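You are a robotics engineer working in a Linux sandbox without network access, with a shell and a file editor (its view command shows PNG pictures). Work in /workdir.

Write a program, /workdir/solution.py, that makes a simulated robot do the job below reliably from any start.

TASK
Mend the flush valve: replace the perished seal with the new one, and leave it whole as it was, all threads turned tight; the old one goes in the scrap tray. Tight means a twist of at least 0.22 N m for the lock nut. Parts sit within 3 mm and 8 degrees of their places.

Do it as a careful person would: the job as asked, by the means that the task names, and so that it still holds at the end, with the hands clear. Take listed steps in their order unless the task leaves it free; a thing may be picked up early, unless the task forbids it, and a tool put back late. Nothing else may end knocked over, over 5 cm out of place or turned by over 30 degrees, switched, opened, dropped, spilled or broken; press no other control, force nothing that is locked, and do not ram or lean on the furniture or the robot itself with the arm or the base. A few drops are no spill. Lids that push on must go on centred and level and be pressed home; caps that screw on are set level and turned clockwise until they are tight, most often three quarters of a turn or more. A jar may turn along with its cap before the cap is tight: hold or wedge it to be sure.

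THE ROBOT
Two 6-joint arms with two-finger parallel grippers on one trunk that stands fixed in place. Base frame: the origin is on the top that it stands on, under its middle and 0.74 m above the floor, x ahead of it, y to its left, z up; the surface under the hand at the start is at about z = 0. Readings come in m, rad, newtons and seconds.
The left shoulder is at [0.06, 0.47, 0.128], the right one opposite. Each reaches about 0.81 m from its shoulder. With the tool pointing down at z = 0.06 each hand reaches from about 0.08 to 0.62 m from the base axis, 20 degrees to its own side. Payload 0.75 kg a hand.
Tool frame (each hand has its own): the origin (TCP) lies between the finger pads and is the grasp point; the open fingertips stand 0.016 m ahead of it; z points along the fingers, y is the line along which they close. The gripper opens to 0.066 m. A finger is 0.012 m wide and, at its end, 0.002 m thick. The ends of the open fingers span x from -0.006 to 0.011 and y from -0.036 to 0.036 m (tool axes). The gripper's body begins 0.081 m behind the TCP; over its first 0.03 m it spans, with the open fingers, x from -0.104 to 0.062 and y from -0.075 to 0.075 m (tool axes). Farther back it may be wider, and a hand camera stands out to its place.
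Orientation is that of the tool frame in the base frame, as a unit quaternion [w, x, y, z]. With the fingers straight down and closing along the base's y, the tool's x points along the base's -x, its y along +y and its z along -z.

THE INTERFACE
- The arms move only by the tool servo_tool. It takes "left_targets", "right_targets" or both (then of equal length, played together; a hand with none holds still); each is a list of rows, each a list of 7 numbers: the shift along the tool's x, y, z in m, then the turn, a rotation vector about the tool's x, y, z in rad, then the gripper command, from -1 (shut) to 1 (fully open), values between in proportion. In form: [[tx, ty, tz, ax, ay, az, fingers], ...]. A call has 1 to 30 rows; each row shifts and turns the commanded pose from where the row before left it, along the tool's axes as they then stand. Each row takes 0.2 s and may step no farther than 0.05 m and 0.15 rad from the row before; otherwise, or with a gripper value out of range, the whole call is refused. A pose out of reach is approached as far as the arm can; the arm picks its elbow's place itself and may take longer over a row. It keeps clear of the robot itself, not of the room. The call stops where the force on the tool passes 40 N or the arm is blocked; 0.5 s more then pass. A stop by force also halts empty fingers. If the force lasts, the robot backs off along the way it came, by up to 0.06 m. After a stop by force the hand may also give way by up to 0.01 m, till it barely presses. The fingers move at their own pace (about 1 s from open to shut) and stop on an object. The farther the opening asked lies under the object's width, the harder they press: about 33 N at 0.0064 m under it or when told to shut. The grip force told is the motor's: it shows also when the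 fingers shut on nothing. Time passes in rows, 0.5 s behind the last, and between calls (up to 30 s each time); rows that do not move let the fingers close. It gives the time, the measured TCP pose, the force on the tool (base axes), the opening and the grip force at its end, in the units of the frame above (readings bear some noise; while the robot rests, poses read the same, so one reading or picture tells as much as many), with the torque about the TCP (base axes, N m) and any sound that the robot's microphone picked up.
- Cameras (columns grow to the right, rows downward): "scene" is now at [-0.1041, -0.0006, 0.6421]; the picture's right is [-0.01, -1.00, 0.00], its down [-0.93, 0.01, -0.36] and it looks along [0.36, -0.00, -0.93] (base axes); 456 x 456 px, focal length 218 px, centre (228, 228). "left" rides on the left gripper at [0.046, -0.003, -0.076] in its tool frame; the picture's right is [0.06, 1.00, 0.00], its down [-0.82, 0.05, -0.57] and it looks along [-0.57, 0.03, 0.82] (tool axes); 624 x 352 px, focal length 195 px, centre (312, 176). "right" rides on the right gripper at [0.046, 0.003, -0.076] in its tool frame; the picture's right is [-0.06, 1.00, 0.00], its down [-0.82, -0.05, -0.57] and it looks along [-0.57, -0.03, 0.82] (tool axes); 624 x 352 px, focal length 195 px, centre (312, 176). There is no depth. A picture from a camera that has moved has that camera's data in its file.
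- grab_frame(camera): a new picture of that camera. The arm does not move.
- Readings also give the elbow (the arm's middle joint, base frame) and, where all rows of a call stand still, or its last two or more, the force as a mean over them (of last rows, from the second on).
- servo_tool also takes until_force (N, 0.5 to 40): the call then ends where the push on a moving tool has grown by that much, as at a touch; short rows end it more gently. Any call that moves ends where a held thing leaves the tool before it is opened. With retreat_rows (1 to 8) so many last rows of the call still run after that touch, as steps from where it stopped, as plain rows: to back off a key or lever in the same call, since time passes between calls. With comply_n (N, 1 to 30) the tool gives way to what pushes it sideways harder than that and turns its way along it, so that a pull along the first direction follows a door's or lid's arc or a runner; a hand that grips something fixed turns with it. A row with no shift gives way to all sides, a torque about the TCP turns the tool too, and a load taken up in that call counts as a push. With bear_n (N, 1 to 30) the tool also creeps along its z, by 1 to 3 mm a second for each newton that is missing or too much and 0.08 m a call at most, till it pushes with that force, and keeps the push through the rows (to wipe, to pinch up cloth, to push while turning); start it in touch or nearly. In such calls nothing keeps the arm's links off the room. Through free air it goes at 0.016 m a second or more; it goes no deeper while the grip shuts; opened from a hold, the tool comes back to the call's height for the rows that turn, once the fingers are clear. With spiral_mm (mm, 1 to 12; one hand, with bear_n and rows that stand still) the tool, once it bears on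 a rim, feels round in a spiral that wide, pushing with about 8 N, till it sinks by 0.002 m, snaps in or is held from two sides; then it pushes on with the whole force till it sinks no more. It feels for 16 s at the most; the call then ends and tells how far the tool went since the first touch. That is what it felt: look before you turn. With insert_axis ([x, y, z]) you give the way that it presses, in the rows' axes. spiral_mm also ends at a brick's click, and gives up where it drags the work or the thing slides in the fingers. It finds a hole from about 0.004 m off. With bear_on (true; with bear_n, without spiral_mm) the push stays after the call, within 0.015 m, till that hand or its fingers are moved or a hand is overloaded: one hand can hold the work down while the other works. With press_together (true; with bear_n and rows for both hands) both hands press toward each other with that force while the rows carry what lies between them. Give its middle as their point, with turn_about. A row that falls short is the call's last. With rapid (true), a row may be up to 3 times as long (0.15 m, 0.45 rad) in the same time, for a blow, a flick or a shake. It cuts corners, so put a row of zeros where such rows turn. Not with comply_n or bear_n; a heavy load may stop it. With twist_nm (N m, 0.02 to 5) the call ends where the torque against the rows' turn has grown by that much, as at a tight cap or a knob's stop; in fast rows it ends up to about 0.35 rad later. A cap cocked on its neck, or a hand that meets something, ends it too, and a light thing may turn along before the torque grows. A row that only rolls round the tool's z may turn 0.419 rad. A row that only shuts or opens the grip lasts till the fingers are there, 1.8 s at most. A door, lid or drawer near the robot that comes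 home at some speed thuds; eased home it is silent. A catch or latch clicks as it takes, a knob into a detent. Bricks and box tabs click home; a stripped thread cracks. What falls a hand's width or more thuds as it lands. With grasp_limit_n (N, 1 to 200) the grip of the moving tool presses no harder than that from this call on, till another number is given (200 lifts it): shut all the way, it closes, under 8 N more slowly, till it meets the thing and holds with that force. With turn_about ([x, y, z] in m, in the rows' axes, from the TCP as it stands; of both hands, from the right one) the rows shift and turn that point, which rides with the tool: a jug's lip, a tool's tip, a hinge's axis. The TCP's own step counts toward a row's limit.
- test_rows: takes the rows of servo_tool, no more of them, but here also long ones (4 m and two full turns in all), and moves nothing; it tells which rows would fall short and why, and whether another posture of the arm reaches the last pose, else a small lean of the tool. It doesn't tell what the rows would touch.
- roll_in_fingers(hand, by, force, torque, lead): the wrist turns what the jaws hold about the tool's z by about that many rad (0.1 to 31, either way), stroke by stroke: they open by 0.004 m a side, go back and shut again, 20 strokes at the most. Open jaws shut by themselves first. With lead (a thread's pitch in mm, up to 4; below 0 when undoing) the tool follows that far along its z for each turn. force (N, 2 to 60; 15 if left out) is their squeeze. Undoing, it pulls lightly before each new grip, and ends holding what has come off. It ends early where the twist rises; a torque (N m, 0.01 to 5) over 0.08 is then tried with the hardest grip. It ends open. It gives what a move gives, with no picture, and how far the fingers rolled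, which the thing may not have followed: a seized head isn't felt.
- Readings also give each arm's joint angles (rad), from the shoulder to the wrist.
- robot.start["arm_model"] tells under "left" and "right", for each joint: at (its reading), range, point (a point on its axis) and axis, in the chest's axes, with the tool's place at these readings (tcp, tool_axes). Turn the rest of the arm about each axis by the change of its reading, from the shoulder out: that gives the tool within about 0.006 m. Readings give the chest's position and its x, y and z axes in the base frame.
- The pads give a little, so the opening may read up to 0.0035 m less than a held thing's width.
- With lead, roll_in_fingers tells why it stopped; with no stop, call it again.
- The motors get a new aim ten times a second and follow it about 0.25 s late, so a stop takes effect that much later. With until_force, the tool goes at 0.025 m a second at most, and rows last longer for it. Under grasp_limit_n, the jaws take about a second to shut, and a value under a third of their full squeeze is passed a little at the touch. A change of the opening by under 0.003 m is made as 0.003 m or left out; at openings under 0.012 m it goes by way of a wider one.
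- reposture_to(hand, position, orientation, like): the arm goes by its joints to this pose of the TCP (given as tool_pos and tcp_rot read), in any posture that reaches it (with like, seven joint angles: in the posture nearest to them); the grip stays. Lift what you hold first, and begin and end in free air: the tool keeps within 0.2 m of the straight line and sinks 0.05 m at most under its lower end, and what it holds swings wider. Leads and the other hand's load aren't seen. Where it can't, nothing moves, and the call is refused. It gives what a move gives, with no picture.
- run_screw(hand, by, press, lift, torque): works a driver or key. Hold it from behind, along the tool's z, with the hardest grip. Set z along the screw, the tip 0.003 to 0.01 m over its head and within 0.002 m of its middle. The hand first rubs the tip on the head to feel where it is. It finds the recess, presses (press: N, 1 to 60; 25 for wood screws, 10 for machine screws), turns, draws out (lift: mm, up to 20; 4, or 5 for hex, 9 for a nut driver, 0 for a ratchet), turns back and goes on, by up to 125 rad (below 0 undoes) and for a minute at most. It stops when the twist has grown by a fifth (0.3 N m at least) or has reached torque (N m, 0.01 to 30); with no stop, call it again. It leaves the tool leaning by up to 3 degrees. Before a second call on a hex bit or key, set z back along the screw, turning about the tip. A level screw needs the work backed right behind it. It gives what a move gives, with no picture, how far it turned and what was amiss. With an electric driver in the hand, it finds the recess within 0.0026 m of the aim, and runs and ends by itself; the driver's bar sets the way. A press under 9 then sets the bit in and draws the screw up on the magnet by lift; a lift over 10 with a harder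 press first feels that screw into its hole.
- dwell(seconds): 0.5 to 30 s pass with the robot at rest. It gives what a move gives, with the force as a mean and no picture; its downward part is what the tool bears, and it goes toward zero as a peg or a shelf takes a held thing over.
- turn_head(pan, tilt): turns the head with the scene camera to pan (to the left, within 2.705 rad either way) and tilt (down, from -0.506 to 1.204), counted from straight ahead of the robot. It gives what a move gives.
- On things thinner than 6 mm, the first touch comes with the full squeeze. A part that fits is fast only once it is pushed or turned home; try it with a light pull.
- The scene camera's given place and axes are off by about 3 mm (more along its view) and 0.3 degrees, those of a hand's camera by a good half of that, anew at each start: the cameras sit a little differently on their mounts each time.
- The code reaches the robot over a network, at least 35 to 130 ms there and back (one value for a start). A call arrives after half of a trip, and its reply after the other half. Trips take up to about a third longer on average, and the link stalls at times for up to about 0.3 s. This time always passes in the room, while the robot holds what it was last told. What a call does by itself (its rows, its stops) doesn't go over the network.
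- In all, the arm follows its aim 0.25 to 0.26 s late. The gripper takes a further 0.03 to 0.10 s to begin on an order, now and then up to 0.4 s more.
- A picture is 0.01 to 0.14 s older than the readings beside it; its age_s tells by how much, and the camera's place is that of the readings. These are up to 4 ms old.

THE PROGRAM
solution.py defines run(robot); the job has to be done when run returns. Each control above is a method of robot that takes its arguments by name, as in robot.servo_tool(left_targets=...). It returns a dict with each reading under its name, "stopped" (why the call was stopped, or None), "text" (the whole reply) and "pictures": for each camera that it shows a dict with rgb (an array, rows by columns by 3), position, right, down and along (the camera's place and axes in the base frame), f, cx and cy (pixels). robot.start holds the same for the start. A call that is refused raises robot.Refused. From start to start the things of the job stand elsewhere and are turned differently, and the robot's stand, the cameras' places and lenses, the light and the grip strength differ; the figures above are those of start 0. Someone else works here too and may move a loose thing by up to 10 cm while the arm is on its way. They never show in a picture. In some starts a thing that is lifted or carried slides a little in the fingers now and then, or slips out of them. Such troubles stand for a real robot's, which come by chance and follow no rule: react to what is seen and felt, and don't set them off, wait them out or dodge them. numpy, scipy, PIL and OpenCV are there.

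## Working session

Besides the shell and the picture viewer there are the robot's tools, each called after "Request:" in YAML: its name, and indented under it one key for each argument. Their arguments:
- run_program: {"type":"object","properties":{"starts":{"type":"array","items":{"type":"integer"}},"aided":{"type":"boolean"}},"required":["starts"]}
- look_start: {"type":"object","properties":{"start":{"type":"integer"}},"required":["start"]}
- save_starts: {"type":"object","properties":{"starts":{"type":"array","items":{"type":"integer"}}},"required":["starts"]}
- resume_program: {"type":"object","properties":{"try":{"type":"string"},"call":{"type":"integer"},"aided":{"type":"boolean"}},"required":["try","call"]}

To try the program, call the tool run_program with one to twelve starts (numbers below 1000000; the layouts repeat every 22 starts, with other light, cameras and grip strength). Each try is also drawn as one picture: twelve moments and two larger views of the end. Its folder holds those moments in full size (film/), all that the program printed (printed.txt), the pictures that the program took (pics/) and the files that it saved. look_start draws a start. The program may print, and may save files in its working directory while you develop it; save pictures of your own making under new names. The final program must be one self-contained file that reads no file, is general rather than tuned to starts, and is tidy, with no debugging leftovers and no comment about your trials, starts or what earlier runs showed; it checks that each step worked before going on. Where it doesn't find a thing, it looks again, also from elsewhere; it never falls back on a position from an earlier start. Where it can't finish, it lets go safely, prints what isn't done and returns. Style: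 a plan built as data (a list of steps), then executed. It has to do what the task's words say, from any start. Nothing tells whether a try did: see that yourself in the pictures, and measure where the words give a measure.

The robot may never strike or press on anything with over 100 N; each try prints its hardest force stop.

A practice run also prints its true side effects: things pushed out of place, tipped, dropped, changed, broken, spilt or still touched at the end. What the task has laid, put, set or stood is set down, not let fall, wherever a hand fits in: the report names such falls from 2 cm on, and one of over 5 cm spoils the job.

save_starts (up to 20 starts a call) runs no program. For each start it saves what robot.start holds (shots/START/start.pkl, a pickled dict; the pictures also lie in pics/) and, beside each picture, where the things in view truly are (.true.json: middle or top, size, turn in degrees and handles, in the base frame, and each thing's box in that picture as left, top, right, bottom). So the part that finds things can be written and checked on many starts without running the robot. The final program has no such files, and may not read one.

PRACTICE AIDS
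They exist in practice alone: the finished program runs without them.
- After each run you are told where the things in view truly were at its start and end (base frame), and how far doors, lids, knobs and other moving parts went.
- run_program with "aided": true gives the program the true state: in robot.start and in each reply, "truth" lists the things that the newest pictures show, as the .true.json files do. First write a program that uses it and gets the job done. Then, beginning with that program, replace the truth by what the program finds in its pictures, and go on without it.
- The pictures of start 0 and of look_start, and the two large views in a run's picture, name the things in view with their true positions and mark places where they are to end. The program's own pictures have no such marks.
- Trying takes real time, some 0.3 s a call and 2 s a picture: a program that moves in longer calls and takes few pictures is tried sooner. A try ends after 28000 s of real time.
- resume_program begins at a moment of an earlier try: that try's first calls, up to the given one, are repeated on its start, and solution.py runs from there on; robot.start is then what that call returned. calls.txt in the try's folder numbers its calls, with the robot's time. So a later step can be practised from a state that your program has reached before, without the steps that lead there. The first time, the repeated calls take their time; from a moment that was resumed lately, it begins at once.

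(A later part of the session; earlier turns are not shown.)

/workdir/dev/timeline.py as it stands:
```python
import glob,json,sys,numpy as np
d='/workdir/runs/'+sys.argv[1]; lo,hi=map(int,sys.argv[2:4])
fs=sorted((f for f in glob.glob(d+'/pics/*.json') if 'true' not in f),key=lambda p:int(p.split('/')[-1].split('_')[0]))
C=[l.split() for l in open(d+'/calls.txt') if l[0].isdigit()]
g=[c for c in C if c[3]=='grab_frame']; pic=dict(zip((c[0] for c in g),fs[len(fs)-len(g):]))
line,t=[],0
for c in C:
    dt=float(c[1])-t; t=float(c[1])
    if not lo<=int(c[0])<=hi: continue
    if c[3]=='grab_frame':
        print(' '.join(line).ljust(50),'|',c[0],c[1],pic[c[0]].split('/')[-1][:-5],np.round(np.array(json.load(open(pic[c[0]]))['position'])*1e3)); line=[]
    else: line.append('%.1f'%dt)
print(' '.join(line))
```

```bash
cd /workdir && sed -n '/STEP 3 /,/STEP 4 /p' runs/034_start650/log.txt | cut -c1-170 | head -100; sed -n '/STEP 14 /,$p' runs/034_start650/log.txt | tail -22 | cut -c1-170
```

```text
[8 -1s] STEP 3 unscrew the nut and take it off real 68 offsets [ 0.  0. 10.  0.  0.  0.]
[9 30s]   move [ 142.5 -102.3  237.5] miss [-0.9  3.2  0.8] F [-0.9 -6.7 -4. ] 
[10 -1s]   sight stand True ov0.97 sh0.66 su3 n551 moved [-9.2  6.6  1.7] [ 138.  -101.2   -0. ] y0 t0.0 T(135 -100 0 y90 t0)
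[11 31s]   move [ 137.9 -101.2  217.5] miss [ 0.5  2.2 -0.9] F [1.4 8.6 2.4] 
[12 -1s]   sight stand True ov0.95 sh0.66 su2 n535 moved [ 0.1  0.1 -0.6] [ 138. -101.   -0.] y0 t0.0 T(135 -100 0 y90 t0)
[13 32s]   move [ 137.9 -101.1  192.5] miss [-0.4  1.5  1.6] F [-0.9  3.3  2.6] 
[14 -1s]   sight stand True ov0.97 sh0.67 su3 n512 moved [-0.5  0.2  0.3] [ 137.8 -101.1   -0. ] y0 t0.0 T(135 -100 0 y90 t0)
[16 34s]   settle 2 calls [-0.1  1.4  1.3] -> [-0.   0.5  1.3] lean [ 1.4 -5.4 -6.1]
[18 -1s]   sight stand True ov0.97 sh0.65 su27 n506 moved [-0.1 -0.3 -0.1] [ 137.9 -101.1   -0. ] y-0 t0.0 T(135 -100 0 y90 t0)
[18 -1s]   gauge nut True ov0.94 sh0.64 su1 n87 z 173.0 -> 173.0 T(135 -100 173 y90 t0)
[19 37s]   move [ 137.9 -103.   192.5] miss [-0.  0. -1.] F [0.7 8.4 1.7] 
[19 37s]   settle 1 calls [-0.   3.3  1.3] -> [ 0. -0. -1.] lean [-1.7 -3.4 -6. ]
[20 38s]   take nut tilt 0 w 0.0309 gf 32.8 F [0.4 9.  2.7] T [-19. -28.  -9.]
[21 39s]   move* [ 138.3 -103.8  189.5] miss [0.  0.1 2.3] F [0.5 4.7 7.4] foot 173.8
[22 40s]   roll -0.300 {} got -0.280 F [0.6 5.3 4.7] T [ -7.   1. -42.] w 0.0299
[23 -1s]   load nut ov0.96 sh0.63 su1 n67 grip [ 1.5 -0.  18.2] [ 0.8 -0.1] [ 138.1 -100.6  173.3] y16 t0.3 T(135 -100 173 y93 t0)
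[23 -1s]   sight stand True ov0.97 sh0.61 su0 n344 moved [0.4 0.5 0.1] [ 138.3 -100.6    0. ] y1 t0.0 T(135 -100 0 y90 t0)
[28 -1s]   sight stand True ov0.97 sh0.66 su13 n496 moved [ 0.1 -0.1  0.1] [ 138.4 -100.8    0.1] y0 t0.1 T(135 -100 0 y90 t0)
[28 -1s]   gauge nut True ov0.93 sh0.55 su1 n87 z 173.1 -> 173.2 T(135 -100 173 y93 t0)
[29 44s]   settle 1 calls [-0.3  0.9 -1.4] -> [-0.2 -0.6 -1.4] lean [4.1 0.3 2.2]
[30 45s]   take nut tilt 0 w 0.0299 gf 33.0 F [-0.6 -3.2 -0.3] T [10.  0. -1.]
[31 46s]   move* [ 138.9 -103.4  189.8] miss [-0.  -0.2  1.7] F [1.1 2.  3.6] foot 173.5
[32 47s]   roll -0.300 {} got -0.292 F [-0.2  2.6  5. ] T [-41.  16. -10.] w 0.0303
[33 48s]   roll -0.300 {} got -0.300 F [2.1 4.  5. ] T [-40.  34.  -9.] w 0.0303
[34 -1s]   load nut ov0.81 sh0.54 su1 n68 grip [ 2.6  0.  18.7] [1.5 0.2] [ 137.7 -101.5  172.2] y34 t1.3 T(135 -100 173 y127 t0)
[34 -1s]   sight stand True ov0.97 sh0.70 su2 n360 moved [-1.1 -1.  -0.4] [ 137.3 -101.7   -0.2] y1 t0.1 T(135 -100 0 y90 t0)
[39 -1s]   wide
[39 -1s]   sight stand True ov0.98 sh0.65 su1 n486 moved [0.3 1.2 0.3] [ 137.6 -100.5    0. ] y-1 t0.1 T(135 -100 0 y90 t0)
[39 -1s]   gauge nut True ov0.92 sh0.58 su0 n88 z 173.3 -> 173.0 T(135 -100 173 y127 t0)
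[40 54s]   move [ 137.7 -100.6  192.5] miss [1.2 0.1 0.4] F [-0.8 -8.  -3.4] 
[42 56s]   settle 3 calls [ 2.2 -1.5 -1. ] -> [0.5 0.9 0.4] lean [ 3.5  3.8 -6.7]
[43 57s]   take nut tilt 0 w 0.0306 gf 33.3 F [ 0.6 -0.2 -0.4] T [-1. -9. -5.]
[44 60s]   roll -5.796 {} got -5.781 F [ 0.2 -0.5 -0.2] T [-18.  -4.  -9.] w 0.0303
[48 -1s]   sight stand True ov0.96 sh0.62 su0 n499 moved [ 0.3 -0.3  0.1] [ 137.9 -100.8    0.1] y-0 t0.1 T(135 -100 0 y90 t0)
[48 -1s]   gauge nut True ov0.98 sh0.58 su1 n87 z 174.2 -> 174.4 T(135 -100 174 y99 t0)
[49 67s]   move [ 138. -101.  194.] miss [-0.5 -0.3  0.2] F [1.1 2.9 1.9] 
[49 67s]   settle 1 calls [0.5 2.3 0.6] -> [-0.5 -0.3  0.2] lean [-2.9  3.   0.8]
[50 68s]   take nut tilt 0 w 0.0306 gf 32.6 F [2.1 5.2 4. ] T [-14.   0.  -8.]
[51 71s]   roll -5.806 {} got -5.793 F [ 0.2 -1.8 -0.6] T [13. 27. -8.] w 0.0306
[55 -1s]   sight stand True ov0.96 sh0.62 su2 n447 moved [ 0.2  0.  -0.2] [ 138.1 -100.7   -0. ] y-1 t0.0 T(135 -100 0 y90 t0)
[55 -1s]   gauge nut True ov0.99 sh0.60 su0 n87 z 175.6 -> 175.5 T(135 -100 175 y72 t0)
[55 -1s]   settle 0 calls [-0.5  0.   0.4] -> [-0.5  0.   0.4] lean [5.2 1.3 0. ]
[56 78s]   take nut tilt 0 w 0.0303 gf 32.9 F [-1.2 -0.8 -0.1] T [ -5. -34.  -7.]
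[57 81s]   roll -5.797 {} got -5.779 F [1.2 1.4 2.2] T [-12.  14.  -9.] w 0.0303
[61 -1s]   sight stand True ov0.95 sh0.61 su0 n449 moved [-0.1  0.1  0.1] [ 138.  -100.7    0.1] y-1 t0.0 T(135 -100 0 y90 t0)
[61 -1s]   gauge nut True ov0.94 sh0.58 su0 n87 z 176.6 -> 176.9 T(135 -100 177 y43 t0)
[61 -1s]   settle 0 calls [0.1 0.1 0.8] -> [0.1 0.1 0.8] lean [ 7.7 -0.7 -0. ]
[62 88s]   take nut tilt 0 w 0.0303 gf 32.3 F [-0.7 -3.3  0. ] T [ 0.  9. -2.]
[63 92s]   roll -5.797 {} got -5.784 F [-0.8 -2.   0.2] T [-21.   9. -10.] w 0.0299
[67 -1s]   sight stand True ov0.98 sh0.63 su0 n447 moved [ 0.5 -0.  -0. ] [ 138.5 -100.7    0.1] y-1 t0.1 T(135 -100 0 y90 t0)
[67 -1s]   gauge nut True ov0.98 sh0.63 su0 n87 z 178.1 -> 177.9 T(135 -100 178 y16 t0)
[67 -1s]   settle 0 calls [ 0.  -0.1  0.7] -> [ 0.  -0.1  0.7] lean [10.1  1.5  0. ]
[68 98s]   take nut tilt 0 w 0.0299 gf 32.4 F [ 0.7 -0.3  0.4] T [-15.  -1.  -1.]
[69 102s]   roll -5.799 {} got -5.784 F [-1.  -3.3 -0.8] T [ 0. 10. -8.] w 0.0299
[70 102s]   move* [ 138.4 -100.8  202. ] miss [-0.  -0.1 -3.1] F [-1.6 -6.1 -8.5] foot 178.7
[75 -1s]   sight stand True ov0.97 sh0.63 su0 n448 moved [-0.6 -0.4 -0. ] [ 137.9 -101.2    0.1] y-1 t0.1 T(135 -100 0 y90 t0)
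[75 -1s]   gauge nut True ov0.98 sh0.62 su0 n87 z 179.1 -> 179.2 T(135 -100 179 y-12 t0)
[75 -1s]   settle 0 calls [0.  0.6 0.8] -> [0.  0.6 0.8] lean [7.2 5.3 0. ]
[76 110s]   take nut tilt 0 w 0.0299 gf 33.1 F [0.7 3.5 0.4] T [-8. 11.  3.]
[77 113s]   roll -5.794 {} got -5.779 F [0.3 1.2 1.8] T [-33. -17.  -7.] w 0.0299
[78 114s]   move* [ 138.5 -100.3  203.1] miss [ 0.4  0.2 -2.8] F [ -1.1  -7.1 -12. ] foot 180.0
[83 -1s]   sight stand True ov0.95 sh0.60 su0 n452 moved [0.  0.2 0.1] [ 137.9 -100.9    0.1] y-1 t0.1 T(135 -100 0 y90 t0)
[83 -1s]   gauge nut True ov0.90 sh0.57 su0 n87 z 180.3 -> 180.4 T(135 -100 180 y-41 t0)
[84 121s]   settle 1 calls [0.2 1.7 0.8] -> [-0.5  0.4  0.2] lean [-0.6  6.1 -2.2]
[85 122s]   take nut tilt 0 w 0.0299 gf 33.2 F [ 0.2 -1.4  0.9] T [ -1. -10.  -7.]
[86 126s]   roll -5.782 {} got -5.774 F [0.9 2.7 1.1] T [-9.  9. -6.] w 0.0299
[87 126s]   move* [ 137.6 -100.7  203.9] miss [-0.1 -0.7 -0.2] F [-0.1 -2.9 -5.4] foot 183.3
[88 127s]   move* [ 137.4 -101.4  206.7] miss [0.2 0.2 0.3] F [-0.5 -5.2 -4.8] foot 186.6
[89 128s]   move [ 138.1 -100.8  227.1] miss [-0.5 -0.2  1.2] F [-0.5 -5.2 -4.6] foot 207.9
[90 -1s]   load nut ov0.97 sh0.61 su1 n66 grip [ 0.2  0.1 21. ] [ 0.8 -0.2] [ 137.6 -101.1  207.3] y-30 t1.5 T(135 -100 208 y-70 t1)
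[92 140s]   move [ 254.3 -263.7   43. ] miss [0.3 3.4 0.6] F [1.  0.6 2.7] foot 22.6
[93 -1s]   load nut ov0.98 sh0.66 su0 n66 grip [ 0.3  0.  20.5] [-0.1 -0.3] [ 254.2 -260.5   23. ] y133 t0.7 T(256 -257 24 y93 t1)
[94 141s]   move [ 254.2 -263.8   24.5] miss [-0.2  1.2  0.2] F [1.6 1.3 2.5] foot 4.2
[95 142s]   move* [ 254.2 -263.8   19. ] miss [-1.5 -0.2  0.2] F [0.7 0.2 7.6] foot -1.3
[97 145s]   move [ 253.1 -262.7   54.7] miss [ 0.5 -0.2 -0.5] F [-0.8 -0.4 -4. ] 
[98 -1s]   sight nut True ov1.00 sh0.55 su0 n87 moved [ 0.5 -0.5  0.1] [ 252.7 -264.5    0. ] y133 t0.0 T(255 -260 0 y93 t0)
[98 -1s] STEP 4 take off the head real 728 offsets [-12.4   0.7  14.1  -3.3  16.2   8.7]
[430 -1s]   sight stand True ov0.97 sh0.66 su1 n507 moved [-0.7 -0.5 -0.2] [133.5 -99.2   0.6] y-0 t0.2 T(135 -100 0 y90 t0)
[430 -1s]   gauge nut True ov0.93 sh0.57 su0 n87 z 173.8 -> 173.8 T(135 -100 174 y135 t0)
[431 566s]   settle 1 calls [-0.9  0.2  0.3] -> [-0.5  0.1  0.3] lean [11.2 -3.5  0.2]
[432 568s]   take nut tilt 0 w 0.0303 gf 33.4 F [1.  1.7 0.9] T [-1. 29.  5.]
[433 568s]   move* [134.1 -99.3 191.7] miss [-0.  -0.1  3.3] F [0.5 3.4 8. ] foot 175.2
[435 578s] STOPPED stopped in row 6 (right hand): the torque grew by the amount asked; the commanded pose is now the measured one
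[435 578s]   roll 5.792 {'pace': 0.1, 'twist_nm': 0.15} got 3.466 F [-1.8  0.7 -0.1] T [  5. -16. -38.] w 0.0299
[439 -1s]   sight stand True ov0.95 sh0.69 su1 n507 moved [ 0.1 -0.9  0. ] [ 133.5 -100.1    0.6] y0 t0.1 T(135 -100 0 y90 t0)
[439 -1s]   gauge nut True ov0.91 sh0.61 su0 n87 z 173.1 -> 173.0 T(135 -100 173 y-60 t0)
[440 582s]   move [134.4 -98.4 193.1] miss [-0.5 -0.8 -1.5] F [-1.9 -7.5 -2.8] 
[442 584s]   settle 3 calls [-0.1 -2.4  0.2] -> [ 0.7  0.1 -1.5] lean [-3.1 -3.4 14.8]
[443 584s]   take nut tilt 0 w 0.0299 gf 33.3 F [0.5 3.1 2.7] T [-12.   8.  -2.]
[444 585s]   move* [134.4 -98.8 189.6] miss [0.  0.1 2.6] F [0.3 5.1 8.6] foot 174.1
[445 586s]   roll 0.020 {} got 0.007 F [ 1.3 -0.1  2.7] T [ 2. -5. 45.] w 0.0299
[446 587s]   roll 0.020 {} got 0.019 F [0.8 1.1 2.4] T [ 3. -2. 48.] w 0.0299
[447 588s]   roll 0.020 {} got 0.016 F [1.3 1.  3. ] T [ 4. -6. 48.] w 0.0299
[450 591s]   move [ 134.  -100.2  233.6] miss [ 0.4 -0.5  0.6] F [-2.6 -7.1 -4.4] 
[451 -1s]   sight stand True ov0.96 sh0.62 su0 n553 moved [ 0.4  0.3 -0.2] [133.9 -99.8   0.5] y-0 t0.1 T(135 -100 0 y90 t0)
[451 -1s]   gauge nut True ov0.92 sh0.61 su1 n87 z 173.0 -> 173.0 T(135 -100 173 y-62 t0)
[452 595s]   move [ 300.1 -422.9  320. ] miss [ 5.1  0.7 -3.6] F [-3.5  0.1 -4.9] 
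The valve has its new seal and its nut is tight; the old seal is in the scrap tray.
[452 595s] END real 2618
```

```bash
cd /workdir && python3 dev/timeline.py 033_start650 183 395; python3 - <<'E'
import glob, cv2, numpy as np
S=[618,619,620,621,622,623,624,625,626,627,650,658]
def red(im):
    h=cv2.cvtColor(im,cv2.COLOR_BGR2HSV); return ((h[...,0]<9)|(h[...,0]>172))&(h[...,1]>110)&(h[...,2]>90)
tiles=[]
for s in S:
    d='/workdir/runs/033_start%d'%s
    fs=sorted(glob.glob(d+'/pics/*_right.png'),key=lambda p:int(p.split('/')[-1].split('_')[0]))
    best=[f for f in fs if red(cv2.imread(f)[:100]).sum()>1000][-1]
    a=cv2.imread(best)[0:300,222:402]; b=cv2.imread(fs[-1])[40:340,192:432]
    im=np.hstack([a,b,np.zeros((300,6,3),np.uint8)]); cv2.putText(im,str(s),(4,20),0,.7,(0,255,255),2); tiles.append(im)
cv2.imwrite('/tmp/show.png',np.vstack([np.hstack(tiles[i:i+4]) for i in (0,4,8)]))
E
```

```text
1.0                                                | 184 248.8 215_right [ 155. -102.  302.]
1.5                                                | 186 250.3 217_right [ 155. -100.  229.]
1.3                                                | 188 251.7 220_right [ 157. -100.  170.]
1.0                                                | 190 252.8 222_right [ 157. -100.  150.]
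0.8 0.8 1.5 1.4                                    | 195 257.3 227_right [ 157. -101.  168.]
2.6                                                | 197 260.0 229_right [ 157. -100.  207.]
2.0                                                | 199 262.1 231_right [ 157. -100.  247.]
2.6                                                | 201 264.8 233_right [ 157. -101.  286.]
1.4                                                | 203 266.3 236_right [158. -99. 304.]
1.1                                                | 205 267.5 238_scene [-104.   -0.  642.]
3.9                                                | 207 271.5 240_right [312.  -6. 114.]
0.8 1.5 1.4 1.1                                    | 212 276.4 245_right [320.   0. 135.]
6.2 5.9                                            | 215 288.5 249_left [275.  35. 135.]
1.0                                                | 217 289.5 251_left [279.  39. 117.]
1.3 0.7 1.5 1.1                                    | 222 294.2 256_left [271.  42. 117.]
3.2 0.8 1.1 1.0 4.2 4.5                            | 229 309.0 264_right [ 117. -137.  312.]
5.8 3.6                                            | 232 318.5 268_left [205. 197. 314.]
4.1 1.0                                            | 235 323.7 271_scene [-104.   -0.  642.]
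6.9                                                | 237 330.6 273_right [ 108. -602.  146.]
1.5                                                | 239 332.1 275_right [ 110. -609.  212.]
1.7                                                | 241 333.9 277_right [ 112. -610.  314.]
5.3 1.5                                            | 244 340.7 280_scene [-114.  -32.  642.]
2.7                                                | 246 343.4 282_scene [-114.   32.  642.]
2.8                                                | 248 346.2 284_right [ 280. -344.  348.]
2.8                                                | 250 349.0 286_right [ 130. -279.  348.]
2.8                                                | 252 351.9 288_right [ 239. -144.  347.]
4.3                                                | 254 356.3 290_right [  10. -272.  347.]
4.5 5.0                                            | 257 366.0 294_left [284. 219. 344.]
4.1                                                | 259 370.1 296_left [204. 167. 148.]
1.9                                                | 261 372.0 298_left [203. 169. 208.]
5.4                                                | 263 377.5 300_left [273. 132. 162.]
1.1                                                | 265 378.7 302_left [273. 133. 143.]
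1.2                                                | 267 380.0 304_left [272. 135. 116.]
0.8 1.0 1.2                                        | 271 383.0 308_left [272. 136. 144.]
3.4                                                | 273 386.5 311_left [145. 255. 160.]
1.0                                                | 275 387.6 313_left [149. 260. 117.]
1.0 1.4 1.4 1.1                                    | 280 392.6 318_left [152. 259. 132.]
4.9 6.5                                            | 283 404.0 321_right [224. 107. 164.]
0.8                                                | 285 404.9 323_right [223. 104. 137.]
1.0                                                | 287 406.0 325_right [224. 102. 125.]
1.0 0.8 0.9 1.4                                    | 292 410.2 331_right [224. 104. 146.]
3.7                                                | 294 413.9 333_right [ 226. -120.  308.]
1.5 0.9                                            | 297 416.4 336_right [ 154. -102.  292.]
0.8 0.8 1.3 1.0                                    | 302 420.4 341_right [ 154. -100.  270.]
0.8 1.4 2.1 2.2 2.2 1.0 1.1                        | 310 431.3 350_right [ 156. -101.  172.]
3.8                                                | 312 435.1 352_right [ 374. -252.  210.]
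0.9                                                | 314 436.0 354_right [ 374. -251.  191.]
1.3                                                | 316 437.3 356_right [ 373. -250.  164.]
0.8 1.4 1.4                                        | 320 440.9 360_right [ 373. -251.  192.]
                                                   | 321 441.9 361_right [ 373. -251.  192.]
1.5                                                | 323 443.4 363_right [ 373. -251.  221.]
2.4                                                | 325 445.8 365_right [ 325. -324.  210.]
1.0 1.0 1.8 1.2                                    | 330 450.8 370_right [ 325. -324.  225.]
0.8 1.3                                            | 333 453.0 374_right [ 323. -326.  210.]
1.0                                                | 335 454.1 376_right [ 323. -326.  190.]
1.2                                                | 337 455.4 378_right [ 322. -326.  165.]
1.9 1.4                                            | 340 458.8 381_right [ 322. -325.  192.]
5.3                                                | 342 464.1 383_right [131. -92. 377.]
1.3 1.0                                            | 345 466.5 386_right [ 98. -62. 357.]
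0.8 0.8 1.3 0.8                                    | 350 470.2 391_right [ 98. -65. 337.]
0.9 1.3 2.2 2.5 2.2 2.2 1.0                        | 358 482.5 400_right [ 97. -66. 244.]
4.8                                                | 360 487.4 402_right [ 227. -365.  206.]
1.0                                                | 362 488.4 404_right [ 231. -365.  182.]
1.2                                                | 364 489.7 406_right [ 231. -365.  157.]
0.8 0.8 1.7 1.3                                    | 369 494.4 411_right [ 229. -366.  190.]
5.4                                                | 371 499.9 413_right [ 146. -101.  370.]
1.5 2.5                                            | 374 504.0 417_right [100. -64. 282.]
0.8 0.8 1.3 2.3 2.2 0.9 1.2                        | 382 513.5 425_right [ 98. -65. 217.]
5.2                                                | 384 518.8 427_right [ 155. -327.  144.]
1.0                                                | 386 519.9 429_right [ 160. -328.  122.]
1.2                                                | 388 521.1 431_right [ 159. -326.   98.]
0.8 0.8 0.8 1.6 1.4                                | 394 526.6 437_right [ 159. -328.  127.]
4.3
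```

View /tmp/show.png

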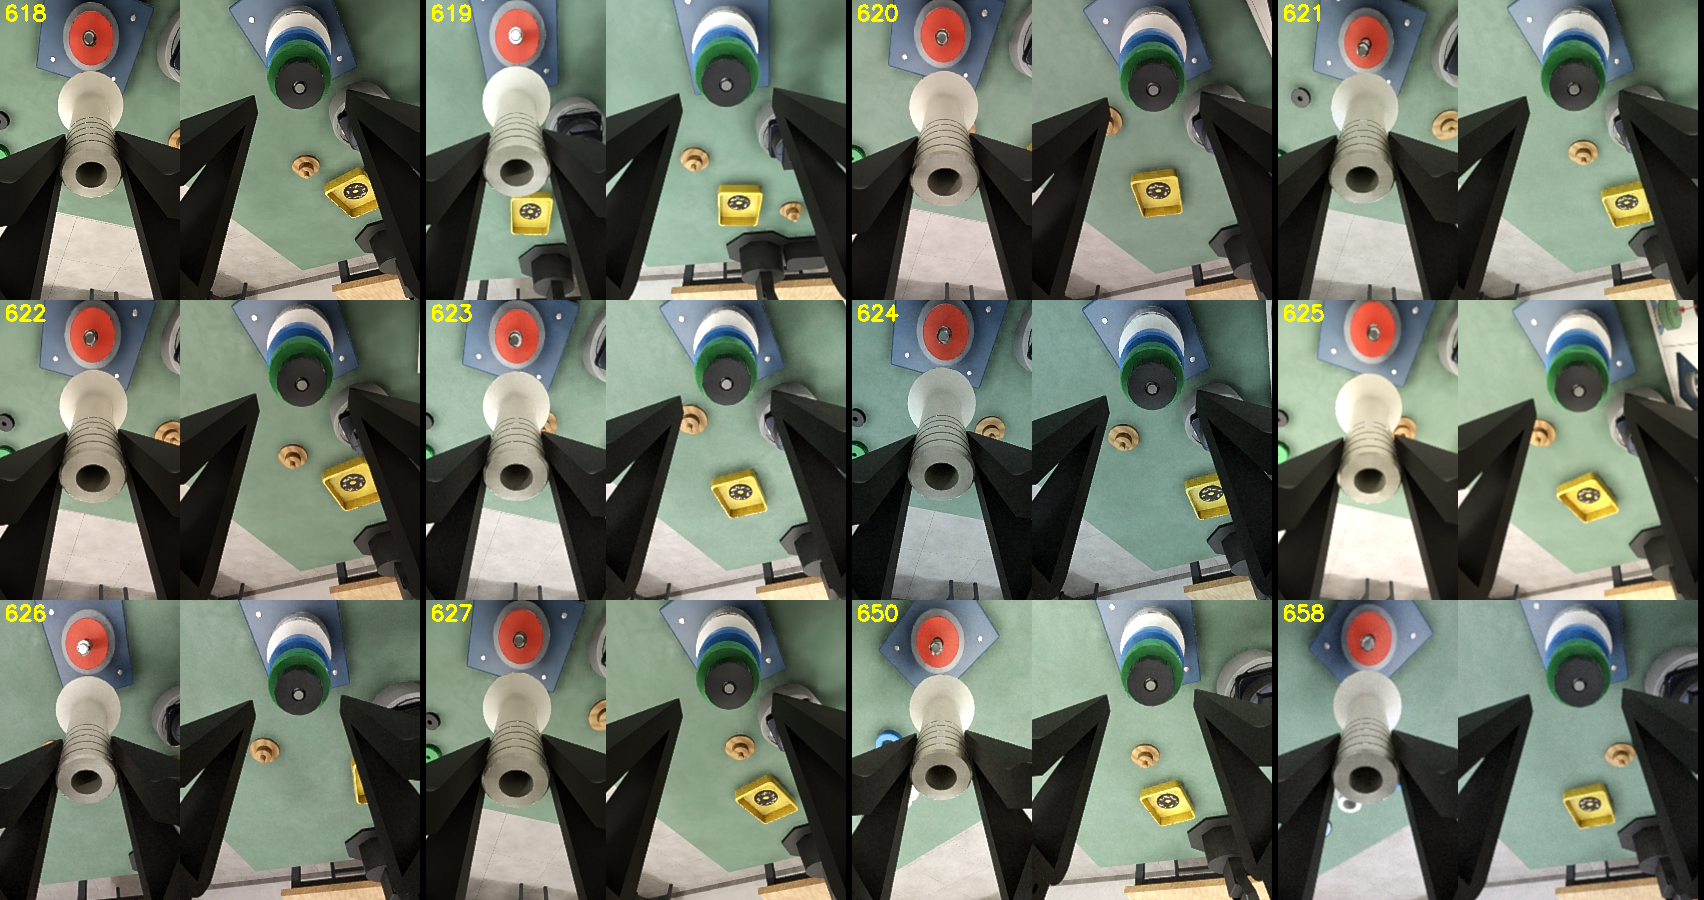

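Request:
run_program:
  starts: [700,701,702,703]
  aided: false

```text
start 700: the program ran to its end; ended at 642 s after 460 calls; force stops 0; side effects: none; picture: runs/035_start700/film.png
truly, at the start (base frame, m): new seal middle [0.189, -0.081, 0.026], turned 91.0 degrees; valve cage middle [0.035, -0.15, 0.074], turned 90.0 degrees; half-flush float middle [0.035, -0.15, 0.126], turned 90.0 degrees; valve head middle [0.035, -0.15, 0.163], turned 90.0 degrees; lock nut middle [0.035, -0.15, 0.18], turned 90.0 degrees; scrap tray top [0.091, 0.19, 0.003], turned 78.0 degrees; filter mat middle [0.23, -0.57, 0.008], turned 93.0 degrees
truly, at the end (base frame, m): valve cage middle [0.035, -0.151, 0.074], turned 94.0 degrees; half-flush float middle [0.035, -0.15, 0.126], turned 91.0 degrees; valve head middle [0.035, -0.15, 0.163], turned 95.0 degrees; lock nut middle [0.035, -0.15, 0.18], turned -73.0 degrees; perished seal middle [0.091, 0.193, 0.005], turned 114.0 degrees; scrap tray top [0.091, 0.194, 0.003], turned 78.0 degrees; filter mat middle [0.23, -0.57, 0.008], turned 93.0 degrees; scrap tray middle [0.091, 0.194, 0.014], turned 78.0 degrees
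While trying to take off the cage: the cage slipped out of the fingers.
The valve has its new seal and its nut is tight; the old seal is in the scrap tray.

start 701: the program ran to its end; ended at 622 s after 460 calls; force stops 0; side effects: none; picture: runs/035_start701/film.png
truly, at the start (base frame, m): new seal middle [0.111, -0.011, 0.026], turned 128.0 degrees; valve cage middle [0.135, -0.15, 0.074], turned 90.0 degrees; half-flush float middle [0.135, -0.15, 0.126], turned 90.0 degrees; valve head middle [0.135, -0.15, 0.163], turned 90.0 degrees; lock nut middle [0.135, -0.15, 0.18], turned 90.0 degrees; scrap tray top [0.251, 0.178, 0.003], turned 93.0 degrees; flush valve stand middle [0.135, -0.15, 0.094], turned 90.0 degrees; filter mat middle [0.33, -0.57, 0.008], turned 93.0 degrees; scrap tray middle [0.251, 0.178, 0.014], turned 93.0 degrees
truly, at the end (base frame, m): valve cage middle [0.136, -0.15, 0.074], turned 90.0 degrees; half-flush float middle [0.135, -0.149, 0.126], turned 90.0 degrees; valve head middle [0.135, -0.15, 0.163], turned 92.0 degrees; lock nut middle [0.135, -0.15, 0.18], turned -58.0 degrees; perished seal middle [0.252, 0.179, 0.005], turned 142.0 degrees; scrap tray top [0.251, 0.178, 0.003], turned 93.0 degrees; filter mat middle [0.33, -0.57, 0.008], turned 93.0 degrees; scrap tray middle [0.251, 0.178, 0.014], turned 93.0 degrees; flush valve stand middle [0.135, -0.15, 0.094], turned 90.0 degrees; spare peg middle [0.02, 0.27, 0.018], turned 90.0 degrees
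The valve has its new seal and its nut is tight; the old seal is in the scrap tray.

start 702: the program ran to its end; ended at 602 s after 465 calls; force stops 0; side effects: none; picture: runs/035_start702/film.png
truly, at the start (base frame, m): new seal middle [0.11, 0.129, 0.026], turned 122.0 degrees; valve cage middle [0.135, -0.1, 0.074], turned 90.0 degrees; half-flush float middle [0.135, -0.1, 0.126], turned 90.0 degrees; valve head middle [0.135, -0.1, 0.163], turned 90.0 degrees; lock nut middle [0.135, -0.1, 0.18], turned 90.0 degrees; scrap tray top [0.207, 0.271, 0.003], turned 92.0 degrees; flush valve stand middle [0.135, -0.1, 0.094], turned 90.0 degrees; scrap tray middle [0.207, 0.271, 0.014], turned 92.0 degrees; seal peg middle [0.11, 0.129, 0.018], turned 122.0 degrees; spare peg middle [0.02, 0.32, 0.018], turned 90.0 degrees
truly, at the end (base frame, m): valve cage middle [0.135, -0.099, 0.074], turned -31.0 degrees; half-flush float middle [0.136, -0.099, 0.126], turned 89.0 degrees; valve head middle [0.135, -0.1, 0.163], turned 88.0 degrees; lock nut middle [0.135, -0.1, 0.18], turned -52.0 degrees; perished seal middle [0.206, 0.276, 0.005], turned 140.0 degrees; scrap tray top [0.205, 0.277, 0.003], turned 93.0 degrees; filter mat middle [0.33, -0.52, 0.008], turned 93.0 degrees; scrap tray middle [0.205, 0.277, 0.014], turned 93.0 degrees; spare peg middle [0.02, 0.32, 0.018], turned 90.0 degrees
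The valve has its new seal and its nut is tight; the old seal is in the scrap tray.

start 703: the program ran to its end; ended at 589 s after 449 calls; force stops 0; side effects: none; picture: runs/035_start703/film.png
truly, at the start (base frame, m): new seal middle [0.239, -0.019, 0.026], turned 108.0 degrees; valve cage middle [0.135, -0.15, 0.074], turned 90.0 degrees; half-flush float middle [0.135, -0.15, 0.126], turned 90.0 degrees; valve head middle [0.135, -0.15, 0.163], turned 90.0 degrees; lock nut middle [0.135, -0.15, 0.18], turned 90.0 degrees; scrap tray top [0.213, 0.214, 0.003], turned 80.0 degrees; flush valve stand middle [0.135, -0.15, 0.094], turned 90.0 degrees; seal peg middle [0.239, -0.019, 0.018], turned 108.0 degrees; scrap tray middle [0.213, 0.214, 0.014], turned 80.0 degrees; filter mat middle [0.33, -0.57, 0.008], turned 93.0 degrees
truly, at the end (base frame, m): valve cage middle [0.136, -0.15, 0.074], turned 90.0 degrees; half-flush float middle [0.136, -0.149, 0.126], turned 91.0 degrees; valve head middle [0.136, -0.149, 0.163], turned 91.0 degrees; lock nut middle [0.135, -0.15, 0.18], turned -63.0 degrees; perished seal middle [0.212, 0.213, 0.005], turned 122.0 degrees; scrap tray top [0.213, 0.214, 0.003], turned 80.0 degrees; filter mat middle [0.33, -0.57, 0.008], turned 93.0 degrees; scrap tray middle [0.213, 0.214, 0.014], turned 80.0 degrees; flush valve stand middle [0.135, -0.15, 0.094], turned 90.0 degrees; spare peg middle [0.02, 0.27, 0.018], turned 90.0 degrees
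The valve has its new seal and its nut is tight; the old seal is in the scrap tray.
```

```bash
cd /workdir && md5sum solution.py runs/035_start700/solution.py runs/032_start628/solution.py && grep -c "debug\|pickle" solution.py; grep -H "While\|Not done" runs/03[235]_*/printed.txt; python3 - <<'E'
import glob, cv2, numpy as np
def red(im):
    h=cv2.cvtColor(im,cv2.COLOR_BGR2HSV); return ((h[...,0]<9)|(h[...,0]>172))&(h[...,1]>110)&(h[...,2]>90)
tiles=[]
for s in (700,701,702,703):
    d='/workdir/runs/035_start%d'%s
    fs=sorted(glob.glob(d+'/pics/*_right.png'),key=lambda p:int(p.split('/')[-1].split('_')[0]))
    best=[f for f in fs if red(cv2.imread(f)[:100]).sum()>1000][-1]
    im=np.hstack([cv2.imread(best)[0:300,222:402],cv2.imread(fs[-1])[40:340,192:432],np.zeros((300,6,3),np.uint8)]); cv2.putText(im,str(s),(4,20),0,.7,(0,255,255),2); tiles.append(im)
cv2.imwrite('/tmp/show.png',np.hstack(tiles))
E
```

```text
25b7bcd0c8439638f317d0e646cfca48  solution.py
25b7bcd0c8439638f317d0e646cfca48  runs/035_start700/solution.py
25b7bcd0c8439638f317d0e646cfca48  runs/032_start628/solution.py
0
runs/032_start630/printed.txt:While trying to take off the cage: the cage slipped out of the fingers.
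runs/032_start631/printed.txt:While trying to take off the cage: the cage slipped out of the fingers.
runs/032_start632/printed.txt:While trying to put on the tube: the tube slipped out of the fingers.
runs/032_start632/printed.txt:While trying to put on the tube: the tube has shifted in the fingers.
runs/033_start619/printed.txt:While trying to put on the cage: the cage slipped out of the fingers.
runs/033_start622/printed.txt:While trying to put on the tube: the tube has shifted in the fingers.
runs/033_start650/printed.txt:While trying to put the old seal in the scrap tray: the old seal slipped out of the fingers.
runs/033_start650/printed.txt:While trying to put on the tube: the right hand cannot get there.
runs/035_start700/printed.txt:While trying to take off the cage: the cage slipped out of the fingers.
```

View /tmp/show.png

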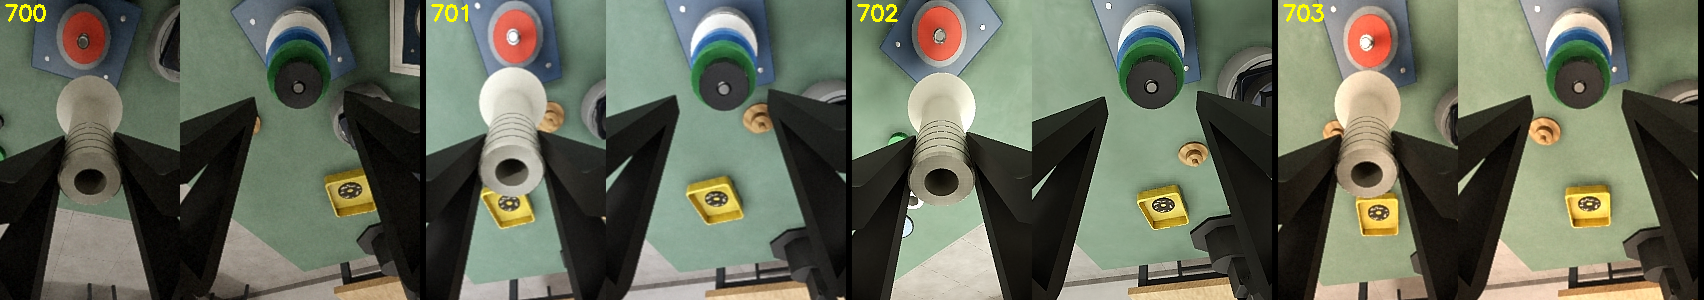

